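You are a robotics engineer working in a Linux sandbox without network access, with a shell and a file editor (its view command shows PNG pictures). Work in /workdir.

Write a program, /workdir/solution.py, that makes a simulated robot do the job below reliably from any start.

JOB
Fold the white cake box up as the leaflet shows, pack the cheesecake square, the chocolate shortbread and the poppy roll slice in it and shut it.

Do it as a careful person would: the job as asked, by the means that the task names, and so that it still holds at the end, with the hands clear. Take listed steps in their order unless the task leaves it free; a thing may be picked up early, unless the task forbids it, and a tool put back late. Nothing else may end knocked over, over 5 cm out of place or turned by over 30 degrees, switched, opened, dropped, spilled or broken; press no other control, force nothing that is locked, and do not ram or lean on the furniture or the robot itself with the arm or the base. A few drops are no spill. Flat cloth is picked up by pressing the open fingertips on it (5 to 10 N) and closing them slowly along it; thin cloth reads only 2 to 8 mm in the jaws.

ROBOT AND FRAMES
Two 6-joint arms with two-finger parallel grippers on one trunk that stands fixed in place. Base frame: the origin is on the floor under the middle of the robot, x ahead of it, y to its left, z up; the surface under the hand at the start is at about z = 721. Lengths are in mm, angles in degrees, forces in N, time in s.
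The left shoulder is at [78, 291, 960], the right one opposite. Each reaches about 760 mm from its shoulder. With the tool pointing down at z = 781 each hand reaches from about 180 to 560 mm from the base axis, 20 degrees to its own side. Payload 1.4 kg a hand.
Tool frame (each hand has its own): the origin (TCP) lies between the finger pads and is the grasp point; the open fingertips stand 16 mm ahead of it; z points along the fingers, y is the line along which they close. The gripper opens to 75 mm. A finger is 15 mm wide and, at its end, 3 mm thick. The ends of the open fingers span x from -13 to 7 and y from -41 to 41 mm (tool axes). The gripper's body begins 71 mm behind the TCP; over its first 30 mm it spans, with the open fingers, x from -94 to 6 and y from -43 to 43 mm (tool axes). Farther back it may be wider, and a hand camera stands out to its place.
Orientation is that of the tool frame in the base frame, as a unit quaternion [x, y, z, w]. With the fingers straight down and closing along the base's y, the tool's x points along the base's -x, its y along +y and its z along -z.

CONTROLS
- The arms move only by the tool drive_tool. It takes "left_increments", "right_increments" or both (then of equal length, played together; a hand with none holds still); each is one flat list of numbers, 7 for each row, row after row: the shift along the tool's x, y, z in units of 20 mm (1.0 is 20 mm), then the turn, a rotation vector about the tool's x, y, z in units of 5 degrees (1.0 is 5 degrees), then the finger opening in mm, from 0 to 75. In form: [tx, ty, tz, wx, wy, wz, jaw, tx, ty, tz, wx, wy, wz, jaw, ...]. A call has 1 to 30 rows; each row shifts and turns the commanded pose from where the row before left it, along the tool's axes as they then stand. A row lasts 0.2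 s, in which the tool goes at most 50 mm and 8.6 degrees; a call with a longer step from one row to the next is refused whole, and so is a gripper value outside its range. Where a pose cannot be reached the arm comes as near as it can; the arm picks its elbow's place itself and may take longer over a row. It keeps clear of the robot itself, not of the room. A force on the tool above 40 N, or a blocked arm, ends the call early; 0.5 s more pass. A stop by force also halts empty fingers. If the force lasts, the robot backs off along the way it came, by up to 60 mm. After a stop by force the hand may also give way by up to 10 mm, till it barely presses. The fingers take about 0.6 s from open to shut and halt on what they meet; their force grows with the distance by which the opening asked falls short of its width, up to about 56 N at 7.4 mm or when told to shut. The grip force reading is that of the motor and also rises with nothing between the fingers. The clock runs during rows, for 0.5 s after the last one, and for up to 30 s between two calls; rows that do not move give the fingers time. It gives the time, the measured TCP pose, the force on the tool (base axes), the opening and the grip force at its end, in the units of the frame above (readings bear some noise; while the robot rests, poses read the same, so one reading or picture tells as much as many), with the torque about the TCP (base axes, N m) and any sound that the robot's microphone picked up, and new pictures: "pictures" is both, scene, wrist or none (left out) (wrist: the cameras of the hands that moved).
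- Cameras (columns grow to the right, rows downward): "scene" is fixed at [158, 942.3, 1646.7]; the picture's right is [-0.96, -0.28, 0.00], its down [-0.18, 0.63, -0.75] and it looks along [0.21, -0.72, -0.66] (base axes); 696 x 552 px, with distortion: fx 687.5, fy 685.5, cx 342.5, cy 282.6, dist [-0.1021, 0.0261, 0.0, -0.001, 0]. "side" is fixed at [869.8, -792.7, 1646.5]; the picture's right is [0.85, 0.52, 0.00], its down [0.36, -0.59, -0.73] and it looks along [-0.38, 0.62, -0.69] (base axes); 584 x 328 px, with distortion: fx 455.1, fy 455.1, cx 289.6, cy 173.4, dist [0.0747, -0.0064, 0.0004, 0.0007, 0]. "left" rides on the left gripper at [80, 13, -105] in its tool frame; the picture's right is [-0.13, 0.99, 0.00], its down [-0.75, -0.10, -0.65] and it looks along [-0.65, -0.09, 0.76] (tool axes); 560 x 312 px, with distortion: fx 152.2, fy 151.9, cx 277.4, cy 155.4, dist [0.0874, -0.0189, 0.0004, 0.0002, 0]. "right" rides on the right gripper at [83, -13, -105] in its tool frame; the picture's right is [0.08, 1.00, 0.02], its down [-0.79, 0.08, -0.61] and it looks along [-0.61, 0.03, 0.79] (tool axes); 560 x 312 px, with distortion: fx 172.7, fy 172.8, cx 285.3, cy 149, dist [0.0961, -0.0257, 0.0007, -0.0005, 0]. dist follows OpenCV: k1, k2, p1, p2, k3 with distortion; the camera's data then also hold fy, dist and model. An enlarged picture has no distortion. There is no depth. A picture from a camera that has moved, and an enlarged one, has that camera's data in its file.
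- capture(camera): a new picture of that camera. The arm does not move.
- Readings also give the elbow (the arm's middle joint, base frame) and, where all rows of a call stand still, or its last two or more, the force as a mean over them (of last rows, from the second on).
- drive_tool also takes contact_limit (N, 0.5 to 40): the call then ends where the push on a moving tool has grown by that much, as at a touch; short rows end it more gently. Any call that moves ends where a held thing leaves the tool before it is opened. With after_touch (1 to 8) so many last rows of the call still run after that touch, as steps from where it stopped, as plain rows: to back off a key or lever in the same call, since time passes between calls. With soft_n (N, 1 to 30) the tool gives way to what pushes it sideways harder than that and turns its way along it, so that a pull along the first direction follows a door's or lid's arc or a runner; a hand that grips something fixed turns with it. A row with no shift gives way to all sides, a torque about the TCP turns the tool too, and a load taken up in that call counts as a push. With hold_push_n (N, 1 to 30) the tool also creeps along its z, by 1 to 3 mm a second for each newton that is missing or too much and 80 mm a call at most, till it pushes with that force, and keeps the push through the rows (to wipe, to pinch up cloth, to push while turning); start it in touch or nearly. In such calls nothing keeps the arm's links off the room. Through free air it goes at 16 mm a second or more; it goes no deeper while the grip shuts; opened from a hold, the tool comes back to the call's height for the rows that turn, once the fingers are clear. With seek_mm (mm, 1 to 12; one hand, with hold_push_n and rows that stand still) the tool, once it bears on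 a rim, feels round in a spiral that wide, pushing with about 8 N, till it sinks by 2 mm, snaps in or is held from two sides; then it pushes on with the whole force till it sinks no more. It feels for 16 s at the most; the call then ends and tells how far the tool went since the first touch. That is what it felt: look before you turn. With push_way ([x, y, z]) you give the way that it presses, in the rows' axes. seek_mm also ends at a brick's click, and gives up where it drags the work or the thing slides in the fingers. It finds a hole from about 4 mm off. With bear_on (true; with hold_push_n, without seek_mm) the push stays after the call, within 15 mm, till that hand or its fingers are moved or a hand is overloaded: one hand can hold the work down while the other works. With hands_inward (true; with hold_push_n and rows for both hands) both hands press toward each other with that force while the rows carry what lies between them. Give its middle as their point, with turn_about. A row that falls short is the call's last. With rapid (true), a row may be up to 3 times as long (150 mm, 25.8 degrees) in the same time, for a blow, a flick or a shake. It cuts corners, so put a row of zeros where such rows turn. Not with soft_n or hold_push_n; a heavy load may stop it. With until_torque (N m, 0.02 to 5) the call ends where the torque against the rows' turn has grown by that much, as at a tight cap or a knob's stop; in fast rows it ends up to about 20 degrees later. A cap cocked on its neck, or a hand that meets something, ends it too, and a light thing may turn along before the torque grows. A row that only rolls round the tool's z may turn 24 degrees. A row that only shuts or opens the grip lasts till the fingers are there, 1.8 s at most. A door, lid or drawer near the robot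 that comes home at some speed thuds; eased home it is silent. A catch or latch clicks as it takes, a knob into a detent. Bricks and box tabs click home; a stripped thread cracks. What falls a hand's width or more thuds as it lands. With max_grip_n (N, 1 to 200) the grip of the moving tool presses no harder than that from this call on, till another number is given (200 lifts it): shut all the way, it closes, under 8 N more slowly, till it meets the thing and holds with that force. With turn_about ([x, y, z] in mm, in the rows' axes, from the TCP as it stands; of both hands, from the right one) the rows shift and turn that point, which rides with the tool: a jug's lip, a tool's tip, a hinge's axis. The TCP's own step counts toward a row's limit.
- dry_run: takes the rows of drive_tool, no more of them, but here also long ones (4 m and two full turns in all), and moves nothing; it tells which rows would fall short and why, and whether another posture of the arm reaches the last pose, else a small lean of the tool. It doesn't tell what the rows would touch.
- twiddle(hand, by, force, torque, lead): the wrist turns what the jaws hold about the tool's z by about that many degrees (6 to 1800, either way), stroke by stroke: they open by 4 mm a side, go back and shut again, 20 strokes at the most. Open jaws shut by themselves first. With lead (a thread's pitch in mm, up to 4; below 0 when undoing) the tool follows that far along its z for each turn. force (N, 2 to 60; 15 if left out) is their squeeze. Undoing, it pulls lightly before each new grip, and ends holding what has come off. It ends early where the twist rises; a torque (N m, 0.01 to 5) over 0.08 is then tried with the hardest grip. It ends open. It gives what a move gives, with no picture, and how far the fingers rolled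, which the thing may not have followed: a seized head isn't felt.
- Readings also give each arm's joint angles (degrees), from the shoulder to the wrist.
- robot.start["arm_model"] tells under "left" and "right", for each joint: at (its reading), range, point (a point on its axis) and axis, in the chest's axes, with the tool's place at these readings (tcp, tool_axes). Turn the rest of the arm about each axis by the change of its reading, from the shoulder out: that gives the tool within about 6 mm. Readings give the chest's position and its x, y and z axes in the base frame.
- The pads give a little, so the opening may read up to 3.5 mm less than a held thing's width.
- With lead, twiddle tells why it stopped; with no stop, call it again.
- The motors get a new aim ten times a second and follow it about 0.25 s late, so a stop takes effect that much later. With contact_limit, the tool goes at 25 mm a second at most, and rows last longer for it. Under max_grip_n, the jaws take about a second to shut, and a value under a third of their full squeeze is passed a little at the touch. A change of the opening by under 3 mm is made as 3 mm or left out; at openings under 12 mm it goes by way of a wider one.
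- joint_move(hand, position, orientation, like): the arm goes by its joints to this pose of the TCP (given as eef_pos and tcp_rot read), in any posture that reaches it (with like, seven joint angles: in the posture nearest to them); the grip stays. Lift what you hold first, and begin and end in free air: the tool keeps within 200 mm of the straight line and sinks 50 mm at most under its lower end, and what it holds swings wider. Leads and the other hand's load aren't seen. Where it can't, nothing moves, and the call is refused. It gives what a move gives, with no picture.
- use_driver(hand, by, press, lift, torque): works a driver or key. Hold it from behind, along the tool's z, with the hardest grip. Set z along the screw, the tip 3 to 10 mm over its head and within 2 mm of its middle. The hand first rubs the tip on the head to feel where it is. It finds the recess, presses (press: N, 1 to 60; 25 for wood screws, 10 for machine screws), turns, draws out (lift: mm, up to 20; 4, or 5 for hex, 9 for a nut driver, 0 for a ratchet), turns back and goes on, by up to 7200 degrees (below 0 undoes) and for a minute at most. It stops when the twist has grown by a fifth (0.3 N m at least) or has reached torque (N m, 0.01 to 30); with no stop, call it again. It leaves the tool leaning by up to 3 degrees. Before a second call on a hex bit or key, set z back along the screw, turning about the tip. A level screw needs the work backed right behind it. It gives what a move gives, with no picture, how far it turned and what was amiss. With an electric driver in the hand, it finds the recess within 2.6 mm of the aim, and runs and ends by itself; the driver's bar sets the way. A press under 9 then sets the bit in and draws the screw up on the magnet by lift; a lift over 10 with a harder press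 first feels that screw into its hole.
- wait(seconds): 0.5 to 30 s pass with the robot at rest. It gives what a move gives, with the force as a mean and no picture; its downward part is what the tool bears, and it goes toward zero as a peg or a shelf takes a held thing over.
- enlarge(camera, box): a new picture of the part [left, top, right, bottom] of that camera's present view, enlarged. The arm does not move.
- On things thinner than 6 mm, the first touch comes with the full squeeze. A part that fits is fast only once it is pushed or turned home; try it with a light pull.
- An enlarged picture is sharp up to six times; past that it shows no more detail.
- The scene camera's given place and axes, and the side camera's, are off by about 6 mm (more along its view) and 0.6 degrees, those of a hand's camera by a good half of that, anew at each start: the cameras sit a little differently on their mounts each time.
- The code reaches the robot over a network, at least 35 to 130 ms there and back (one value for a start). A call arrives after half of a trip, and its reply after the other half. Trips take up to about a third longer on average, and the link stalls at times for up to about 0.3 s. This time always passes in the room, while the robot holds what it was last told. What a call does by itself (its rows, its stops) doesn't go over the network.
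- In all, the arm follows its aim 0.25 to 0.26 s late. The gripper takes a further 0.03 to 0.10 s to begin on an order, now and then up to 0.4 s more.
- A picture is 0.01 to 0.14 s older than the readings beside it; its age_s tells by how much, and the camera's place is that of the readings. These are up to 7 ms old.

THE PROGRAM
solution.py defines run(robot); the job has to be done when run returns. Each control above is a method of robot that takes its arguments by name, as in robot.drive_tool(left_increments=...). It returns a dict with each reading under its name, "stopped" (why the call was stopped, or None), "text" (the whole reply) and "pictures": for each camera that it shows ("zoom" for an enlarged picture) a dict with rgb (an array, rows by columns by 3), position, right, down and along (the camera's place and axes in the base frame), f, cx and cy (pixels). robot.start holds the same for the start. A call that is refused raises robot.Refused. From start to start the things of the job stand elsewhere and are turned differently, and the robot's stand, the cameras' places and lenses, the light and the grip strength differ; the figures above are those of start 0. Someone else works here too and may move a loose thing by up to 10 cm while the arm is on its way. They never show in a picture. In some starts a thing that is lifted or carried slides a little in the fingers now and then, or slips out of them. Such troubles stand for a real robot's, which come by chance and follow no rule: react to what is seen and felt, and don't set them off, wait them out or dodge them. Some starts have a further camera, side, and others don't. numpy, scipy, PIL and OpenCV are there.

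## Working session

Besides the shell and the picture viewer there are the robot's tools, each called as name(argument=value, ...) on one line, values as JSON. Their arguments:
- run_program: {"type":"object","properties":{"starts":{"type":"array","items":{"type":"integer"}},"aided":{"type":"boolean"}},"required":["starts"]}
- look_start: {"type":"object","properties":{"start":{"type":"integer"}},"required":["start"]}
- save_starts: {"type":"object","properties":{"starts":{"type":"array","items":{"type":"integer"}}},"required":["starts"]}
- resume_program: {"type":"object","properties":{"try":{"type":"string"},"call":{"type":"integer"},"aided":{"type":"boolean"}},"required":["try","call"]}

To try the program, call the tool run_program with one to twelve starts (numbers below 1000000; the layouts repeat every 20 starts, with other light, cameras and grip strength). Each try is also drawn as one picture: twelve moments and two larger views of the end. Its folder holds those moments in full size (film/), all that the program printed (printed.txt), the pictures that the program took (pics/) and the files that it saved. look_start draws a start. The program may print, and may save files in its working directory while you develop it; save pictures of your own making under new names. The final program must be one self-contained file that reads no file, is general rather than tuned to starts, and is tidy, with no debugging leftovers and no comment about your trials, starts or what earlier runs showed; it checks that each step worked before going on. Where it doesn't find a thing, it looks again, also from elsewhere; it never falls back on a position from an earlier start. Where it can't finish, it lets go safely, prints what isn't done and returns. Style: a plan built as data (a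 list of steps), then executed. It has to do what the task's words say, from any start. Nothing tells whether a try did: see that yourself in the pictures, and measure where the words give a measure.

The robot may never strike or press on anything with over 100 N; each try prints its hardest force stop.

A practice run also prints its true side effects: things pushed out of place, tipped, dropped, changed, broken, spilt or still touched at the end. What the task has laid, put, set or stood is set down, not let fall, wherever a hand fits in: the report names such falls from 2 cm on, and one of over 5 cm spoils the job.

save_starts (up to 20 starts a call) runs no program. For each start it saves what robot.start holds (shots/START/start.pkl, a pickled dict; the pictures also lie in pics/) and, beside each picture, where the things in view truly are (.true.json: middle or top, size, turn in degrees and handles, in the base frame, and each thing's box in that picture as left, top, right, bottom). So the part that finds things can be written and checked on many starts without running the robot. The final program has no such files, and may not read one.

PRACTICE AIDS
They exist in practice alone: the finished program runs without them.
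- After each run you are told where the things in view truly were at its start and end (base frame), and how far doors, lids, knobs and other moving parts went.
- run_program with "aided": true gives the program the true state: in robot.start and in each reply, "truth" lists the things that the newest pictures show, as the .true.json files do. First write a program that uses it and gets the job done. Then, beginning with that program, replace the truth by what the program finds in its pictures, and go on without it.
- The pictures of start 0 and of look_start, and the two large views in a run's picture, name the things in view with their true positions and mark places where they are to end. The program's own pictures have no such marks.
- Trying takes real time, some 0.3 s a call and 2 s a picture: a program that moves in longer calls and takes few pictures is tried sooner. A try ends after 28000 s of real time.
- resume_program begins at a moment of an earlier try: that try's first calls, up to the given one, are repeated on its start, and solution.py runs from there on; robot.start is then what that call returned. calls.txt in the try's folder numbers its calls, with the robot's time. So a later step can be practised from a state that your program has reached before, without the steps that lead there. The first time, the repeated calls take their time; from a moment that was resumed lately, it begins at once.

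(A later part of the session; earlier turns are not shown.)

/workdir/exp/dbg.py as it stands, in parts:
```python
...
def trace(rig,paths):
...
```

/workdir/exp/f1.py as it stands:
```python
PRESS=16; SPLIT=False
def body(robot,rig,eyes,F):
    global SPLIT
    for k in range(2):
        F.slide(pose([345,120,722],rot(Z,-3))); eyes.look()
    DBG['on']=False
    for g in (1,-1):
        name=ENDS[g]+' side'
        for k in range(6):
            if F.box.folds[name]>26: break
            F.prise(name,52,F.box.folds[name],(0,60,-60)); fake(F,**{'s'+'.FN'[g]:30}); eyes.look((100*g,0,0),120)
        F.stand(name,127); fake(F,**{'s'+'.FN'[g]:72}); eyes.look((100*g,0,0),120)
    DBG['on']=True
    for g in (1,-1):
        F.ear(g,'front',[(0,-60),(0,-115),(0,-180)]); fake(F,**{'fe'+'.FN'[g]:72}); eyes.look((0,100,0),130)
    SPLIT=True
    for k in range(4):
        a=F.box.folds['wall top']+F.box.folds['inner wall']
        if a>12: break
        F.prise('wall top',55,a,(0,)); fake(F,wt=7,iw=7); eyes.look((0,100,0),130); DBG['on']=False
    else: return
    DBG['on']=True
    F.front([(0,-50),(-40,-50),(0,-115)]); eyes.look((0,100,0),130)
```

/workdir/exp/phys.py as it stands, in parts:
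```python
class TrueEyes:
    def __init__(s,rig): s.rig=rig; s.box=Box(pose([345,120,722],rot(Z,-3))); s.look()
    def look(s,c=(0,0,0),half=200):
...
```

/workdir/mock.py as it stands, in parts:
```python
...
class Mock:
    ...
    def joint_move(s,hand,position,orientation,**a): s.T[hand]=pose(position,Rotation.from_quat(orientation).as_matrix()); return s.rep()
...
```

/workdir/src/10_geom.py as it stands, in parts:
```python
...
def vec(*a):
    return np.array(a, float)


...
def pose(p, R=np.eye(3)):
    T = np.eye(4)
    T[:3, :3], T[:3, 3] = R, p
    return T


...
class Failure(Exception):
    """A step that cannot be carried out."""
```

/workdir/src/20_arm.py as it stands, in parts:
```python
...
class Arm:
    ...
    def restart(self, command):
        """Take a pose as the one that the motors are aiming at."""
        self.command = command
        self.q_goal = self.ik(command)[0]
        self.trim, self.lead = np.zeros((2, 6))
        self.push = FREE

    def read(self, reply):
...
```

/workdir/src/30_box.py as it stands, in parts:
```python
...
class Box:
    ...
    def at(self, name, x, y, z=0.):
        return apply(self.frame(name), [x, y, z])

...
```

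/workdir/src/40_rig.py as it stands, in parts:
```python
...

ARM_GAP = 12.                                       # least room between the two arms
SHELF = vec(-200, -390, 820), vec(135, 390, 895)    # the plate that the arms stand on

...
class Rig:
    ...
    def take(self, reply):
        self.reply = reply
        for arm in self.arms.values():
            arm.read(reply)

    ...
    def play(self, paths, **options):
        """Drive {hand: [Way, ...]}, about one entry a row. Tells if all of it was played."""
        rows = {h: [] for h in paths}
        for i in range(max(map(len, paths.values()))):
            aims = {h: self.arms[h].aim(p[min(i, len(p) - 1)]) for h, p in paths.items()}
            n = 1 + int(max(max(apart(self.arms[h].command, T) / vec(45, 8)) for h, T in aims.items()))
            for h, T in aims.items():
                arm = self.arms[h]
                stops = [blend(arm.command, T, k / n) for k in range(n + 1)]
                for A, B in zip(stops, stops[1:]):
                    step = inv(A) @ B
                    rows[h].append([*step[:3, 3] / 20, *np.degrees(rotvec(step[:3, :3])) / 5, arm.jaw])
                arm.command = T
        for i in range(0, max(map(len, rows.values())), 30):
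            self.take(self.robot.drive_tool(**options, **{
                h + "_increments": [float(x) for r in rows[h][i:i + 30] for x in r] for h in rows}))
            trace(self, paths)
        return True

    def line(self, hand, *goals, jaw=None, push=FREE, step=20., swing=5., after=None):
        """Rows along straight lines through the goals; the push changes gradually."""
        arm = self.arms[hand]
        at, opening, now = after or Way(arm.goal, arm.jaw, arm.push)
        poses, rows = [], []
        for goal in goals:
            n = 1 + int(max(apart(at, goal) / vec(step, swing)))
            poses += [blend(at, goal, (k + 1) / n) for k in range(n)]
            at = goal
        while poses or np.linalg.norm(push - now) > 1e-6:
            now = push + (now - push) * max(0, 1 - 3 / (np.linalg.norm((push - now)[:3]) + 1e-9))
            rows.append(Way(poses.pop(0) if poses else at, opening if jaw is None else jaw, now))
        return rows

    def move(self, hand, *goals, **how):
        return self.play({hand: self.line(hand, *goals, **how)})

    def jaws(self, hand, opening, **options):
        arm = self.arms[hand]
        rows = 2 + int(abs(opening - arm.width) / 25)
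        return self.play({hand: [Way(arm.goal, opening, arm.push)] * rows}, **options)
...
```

```bash
cd /workdir && python3 - <<'E'
s=open('src/40_rig.py').read()
s=s.replace("ARM_GAP = 12. ","ARM_GAP = 8.  ").replace("SHELF = vec(-200, -390, 820), vec(135, 390, 895)    # the plate that the arms stand on","SHELF = vec(-200, -440, 795), vec(165, 440, 925)    # what the hands must leave to the robot's body")
s=s.replace('''            trace(self, paths)
        return True
''','''            trace(self, paths)
            if self.reply["stopped"] or any("out of reach" in key for key in self.reply):
                why = self.reply["stopped"] or "a pose was out of reach"
                self.withdraw()
                raise Failure(why)

    def anchor(self, hand, T):
        """Make sure of the pose that the motors aim at, since rows only add to it."""
        self.take(self.robot.joint_move(hand=hand, position=T[:3, 3].tolist(),
                                        orientation=Rotation.from_matrix(T[:3, :3]).as_quat().tolist()))

    def withdraw(self):
        """Let go of everything and rise, whatever the motors were aiming at."""
        for hand, arm in self.arms.items():
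            T = arm.reading
            for shift in ([0, 0, 0], [10, 0, 10], [25, 15 * arm.side, 25]):
                try:
                    self.anchor(hand, pose(shift) @ T)
                    break
                except self.robot.Refused:
                    continue
            arm.restart(pose(shift) @ T)
''').replace(" Tells if all of it was played.","")
open('src/40_rig.py','w').write(s)
s=open('exp/f1.py').read()
s=s.replace("[345,120,722]","[380,140,722]")
open('exp/f1.py','w').write(s)
s=open('exp/phys.py').read()
s=s.replace("[345,120,722]","[378,125,722]")
open('exp/phys.py','w').write(s)
E
./mk f1; python3 mock.py && grep -v '^  #' log.txt | grep -v look
```

```text
calls 137 sim 229 cpu 2
choose 15.0 left (-50, 60, 0)
choose 15.0 left (-50, 60, 0)
choose 25.0 left (-60, -1, 20)
choose 25.0 left (-50, -1, 20)
choose 25.0 left (60, -1, 20)
choose 25.0 left (50, 1, 27)
pair 25.0 [('left', (0, -1, 0)), ('right', ((0, -115), 160, 0))]
pair 25.0 [('left', (1, -1, 20)), ('right', ((0, -115), 180, -15))]
choose 25.0 left (0, 1, 9)
pair 25.0 [('left', (180, 0)), ('right', ((0, -50), 240, -45))]
```

run_program(starts=[12], aided=true)

```text
start 12: the program crashed; ended at 312 s after 162 calls; force stops 0; side effects: cake box left front ear is still touched; picture: runs/025_start12/film.png
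truly, at the start (base frame, mm): white cake box middle [369.0, 17.0, 722.0], turned 175.0 degrees; cheesecake square middle [599.0, 23.0, 734.0], turned -178.0 degrees; white cake box inside top [369.0, 16.0, 723.0], turned 175.0 degrees; chocolate shortbread middle [590.0, 114.0, 732.0], turned -84.0 degrees; poppy roll slice middle [575.0, -102.0, 732.0], turned -52.0 degrees; white cake box front wall middle [379.0, 132.0, 722.0], turned to -0.0 degrees (shut 90.0, open 0.0); white cake box wall top middle [381.0, 161.0, 722.0], turned to -0.0 degrees (shut 90.0, open 0.0); white cake box lid middle [350.0, -210.0, 722.0], turned to 0.0 degrees (shut 90.0, open 0.0); white cake box inner wall middle [384.0, 188.0, 722.0], turned to -0.0 degrees (shut 90.0, open 0.0); white cake box back wall middle [359.0, -98.0, 722.0], turned to -0.0 degrees (shut 90.0, open 0.0); white cake box right front ear middle [268.0, 142.0, 722.0], turned to -0.0 degrees (shut 90.0, open 0.0); white cake box left lid wing middle [452.0, -222.0, 722.0], turned to 0.0 degrees (shut 90.0, open 0.0); white cake box right lid wing middle [247.0, -205.0, 722.0], turned to 0.0 degrees (shut 90.0, open 0.0); white cake box left front ear middle [490.0, 124.0, 722.0], turned to -0.0 degrees (shut 90.0, open 0.0); white cake box left back ear middle [471.0, -107.0, 722.0], turned to 0.0 degrees (shut 90.0, open 0.0); white cake box right back ear middle [248.0, -88.0, 722.0], turned to 0.0 degrees (shut 90.0, open 0.0)
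truly, at the end (base frame, mm): white cake box middle [432.0, 85.0, 722.0], turned 166.0 degrees; cheesecake square middle [599.0, 23.0, 734.0], turned -178.0 degrees; white cake box inside top [432.0, 84.0, 723.0], turned 166.0 degrees; chocolate shortbread middle [590.0, 114.0, 732.0], turned -84.0 degrees; poppy roll slice middle [575.0, -102.0, 732.0], turned -52.0 degrees; white cake box wall top middle [466.0, 225.0, 722.0], turned to -0.5 degrees (shut 90.0, open 0.0); white cake box inner wall middle [472.0, 252.0, 722.0], turned to -0.3 degrees (shut 90.0, open 0.0); white cake box front wall middle [459.0, 197.0, 722.0], turned to 0.4 degrees (shut 90.0, open 0.0); white cake box right front ear middle [389.0, 194.0, 755.0], turned to 72.5 degrees (shut 90.0, open 0.0); white cake box left front ear middle [518.0, 153.0, 756.0], turned to 91.6 degrees (shut 90.0, open 0.0); white cake box back wall middle [405.0, -28.0, 722.0], turned to -0.0 degrees (shut 90.0, open 0.0); white cake box left side middle [524.0, 63.0, 746.0], turned to 69.6 degrees (shut 90.0, open 0.0); white cake box right side middle [340.0, 107.0, 746.0], turned to 72.1 degrees (shut 90.0, open 0.0); white cake box left back ear middle [497.0, -49.0, 746.0], turned to -0.2 degrees (shut 90.0, open 0.0); white cake box right back ear middle [314.0, -5.0, 746.0], turned to 0.6 degrees (shut 90.0, open 0.0); white cake box lid middle [378.0, -136.0, 722.0], turned to 0.0 degrees (shut 90.0, open 0.0)
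truly, parts that move: white cake box front wall turns from 90 (shut) to 0 (open) degrees: -0 at the start, -0 to 1.7 on the way, 0.4 at the end; white cake box wall top turns from 90 (shut) to 0 (open) degrees: -0 at the start, -0.5 to 5.6 on the way, -0.5 at the end; white cake box lid turns from 90 (shut) to 0 (open) degrees: 0 at the start, 0 to 0 on the way, 0 at the end; white cake box inner wall turns from 90 (shut) to 0 (open) degrees: -0 at the start, -0.3 to 5.7 on the way, -0.3 at the end; white cake box back wall turns from 90 (shut) to 0 (open) degrees: -0 at the start, -2.2 to 1.2 on the way, -0 at the end; white cake box right front ear turns from 90 (shut) to 0 (open) degrees: -0 at the start, -11.3 to 125.7 on the way, 72.5 at the end; white cake box left lid wing turns from 90 (shut) to 0 (open) degrees: 0 at the start, 0 to 0 on the way, 0 at the end; white cake box right lid wing turns from 90 (shut) to 0 (open) degrees: 0 at the start, 0 to 0.1 on the way, 0.1 at the end
Traceback (most recent call last):
  File "solution.py", line 885, in run
    try: body(*setup(robot,robot.start['time']>0))
         ~~~~^^^^^^^^^^^^^^^^^^^^^^^^^^^^^^^^^^^^^
  File "solution.py", line 914, in body
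    F.prise('wall top',55,a,(0,)); fake(F,wt=7,iw=7); eyes.look((0,100,0),130); DBG['on']=False
    ~~~~~~~^^^^^^^^^^^^^^^^^^^^^^
  File "solution.py", line 696, in prise
    for i in range(0, len(ways), 3): rig.play({hand: ways[i:i+3]})
                                     ~~~~~~~~^^^^^^^^^^^^^^^^^^^^^
  File "solution.py", line 434, in play
    raise Failure(why)
<run_path>.Failure: stopped in row 3 (left hand): the held thing left the tool; the commanded pose is now the measured one
```

```bash
cd /workdir && cut -c1-170 $(./last)/log.txt | tail -n +17
```

```text
  #16 l[-7 -26 73] e[-2 -3 -3] w75.0  
look #17 box[380,130,722]y-5t0 
choose 25.0 left (-60, -1, 20)
look #30 box[375,130,722]y-4t0 
choose 25.0 left (-60, -1, 20)
look #42 box[375,130,722]y-4t0 sF=9 
choose 25.0 left (-60, -1, 20)
look #54 box[375,130,722]y-4t0 sF=21 
choose 25.0 left (-60, -1, 20)
look #66 box[375,131,722]y-4t0 sF=27 
choose 25.0 left (-50, -1, 20)
look #75 box[378,126,722]y-3t0 sF=72 beN=1 
choose 25.0 left (60, -1, 20)
look #88 box[389,123,722]y-5t0 sN=10 beN=1 sF=72 
choose 22.2 left (60, 1, 27)
look #101 box[407,117,722]y-8t0 sN=23 beN=1 sF=72 
choose 20.6 left (0, 1, 27)
look #113 box[428,108,722]y-11t0 sN=32 beN=1 sF=71 
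choose 17.8 left (0, 1, 27)
look #122 box[431,101,722]y-12t0 sN=72 beN=1 fw=1 wt=1 sF=71 
pair 16.7 [('left', (1, -1, 40)), ('right', ((0, -115), 160, -15))]
  #123 r[4 -117 76] e[-1 0 -1] w49.9  
  #124 r[5 -115 2] e[-0 2 2] w49.9  
  #125 r[2 -119 -2] e[-3 -2 -4] w49.9  
  #126 l[87 142 80] e[3 -1 -1] w49.7  
  #127 l[92 136 28] e[0 2 1] w49.7  
  #128 l[60 126 25] e[1 6 -5] w1.1 g53 box[437,104,723]y-14t1 bw=1 feF=42 fw=0 wt=0 sF=89  
  #129 l[49 66 23] e[-3 3 -7] w1.1 g53 box[435,105,723]y-13t1 feF=126 sF=88  
  #131 l[41 94 25] e[-3 2 -5] w1.1 g53 feF=86  
  #132 l[40 94 24] e[-4 2 -6] w30.1 box[435,105,722]y-13t0 bw=0 feF=73 sF=73  
  #133 l[30 93 78] e[-3 0 -6] w30.1 sF=71  
  #134 r[3 -117 -0] e[-2 1 -2] w49.9 box[436,105,722]y-13t0  
  #135 r[2 -118 73] e[-4 -1 -5] w49.9  
look #136 box[436,105,722]y-13t0 feF=73 beN=1 sF=71 sN=72 
pair 25.0 [('left', (1, -1, 0)), ('right', ((0, -60), 300, -45))]
  #137 r[-10 -75 71] e[-8 -19 -9] w49.9  
  #138 r[-4 -54 78] e[-2 2 -2] w49.9  
  #139 r[-3 -54 5] e[-1 2 2] w49.9  
  #140 r[-7 -59 1] e[-5 -2 -4] w49.9  
  #141 l[-112 112 79] e[0 -0 1] w50.2  
  #142 l[-98 124 27] e[-2 0 -0] w50.2  
  #143 l[-95 128 28] e[0 -1 -0] w1.1 g53 feN=1  
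  #144 l[-64 65 38] e[-1 2 -1] w1.1 g53 box[436,106,722]y-13t0 feN=126 sN=73  
  #146 l[-57 92 40] e[-1 1 -2] w1.1 g53 box[436,105,722]y-13t0 feN=84 sN=72  
  #147 l[-57 92 40] e[-1 1 -2] w29.9 feN=73  
  #148 l[-84 93 90] e[-0 2 1] w29.9  
  #149 r[-3 -57 4] e[-1 -0 -1] w49.9 box[436,106,722]y-13t0  
  #150 r[-4 -58 74] e[-1 -2 -6] w49.9  
look #151 box[436,106,722]y-13t0 feN=73 sN=72 sF=71 beN=1 feF=73 
choose 11.1 left (0, 1, 9)
  #152 l[-5 170 71] e[1 1 2] w72.8  
  #153 l[-6 170 18] e[-0 1 2] w72.8  
  #154 l[-8 170 2] e[-2 1 0] w72.8  
  #155 l[-5 146 2] e[1 -11 0] w72.8 box[434,90,722]y-14t0 feF=72  
  #156 l[-5 142 -1] e[0 -4 -1] w72.8 box[433,86,722]y-14t0 feN=72  
  #157 l[-6 142 -3] e[-1 -4 -2] w72.8  
  #158 l[-6 143 -2] e[-1 -3 -2] w69.1 g12  
  #159 l[-5 143 4] e[0 0 -2] w66.9 g6 iw=6 wt=6 feF=78  
  #160 l[-10 143 15] e[-4 3 3] w65.6 box[432,85,722]y-14t0 wt=0 iw=0 feF=92  {'stopped': 'stopped in row 3 (left hand): the held thing left the tool; the commanded pose i
```

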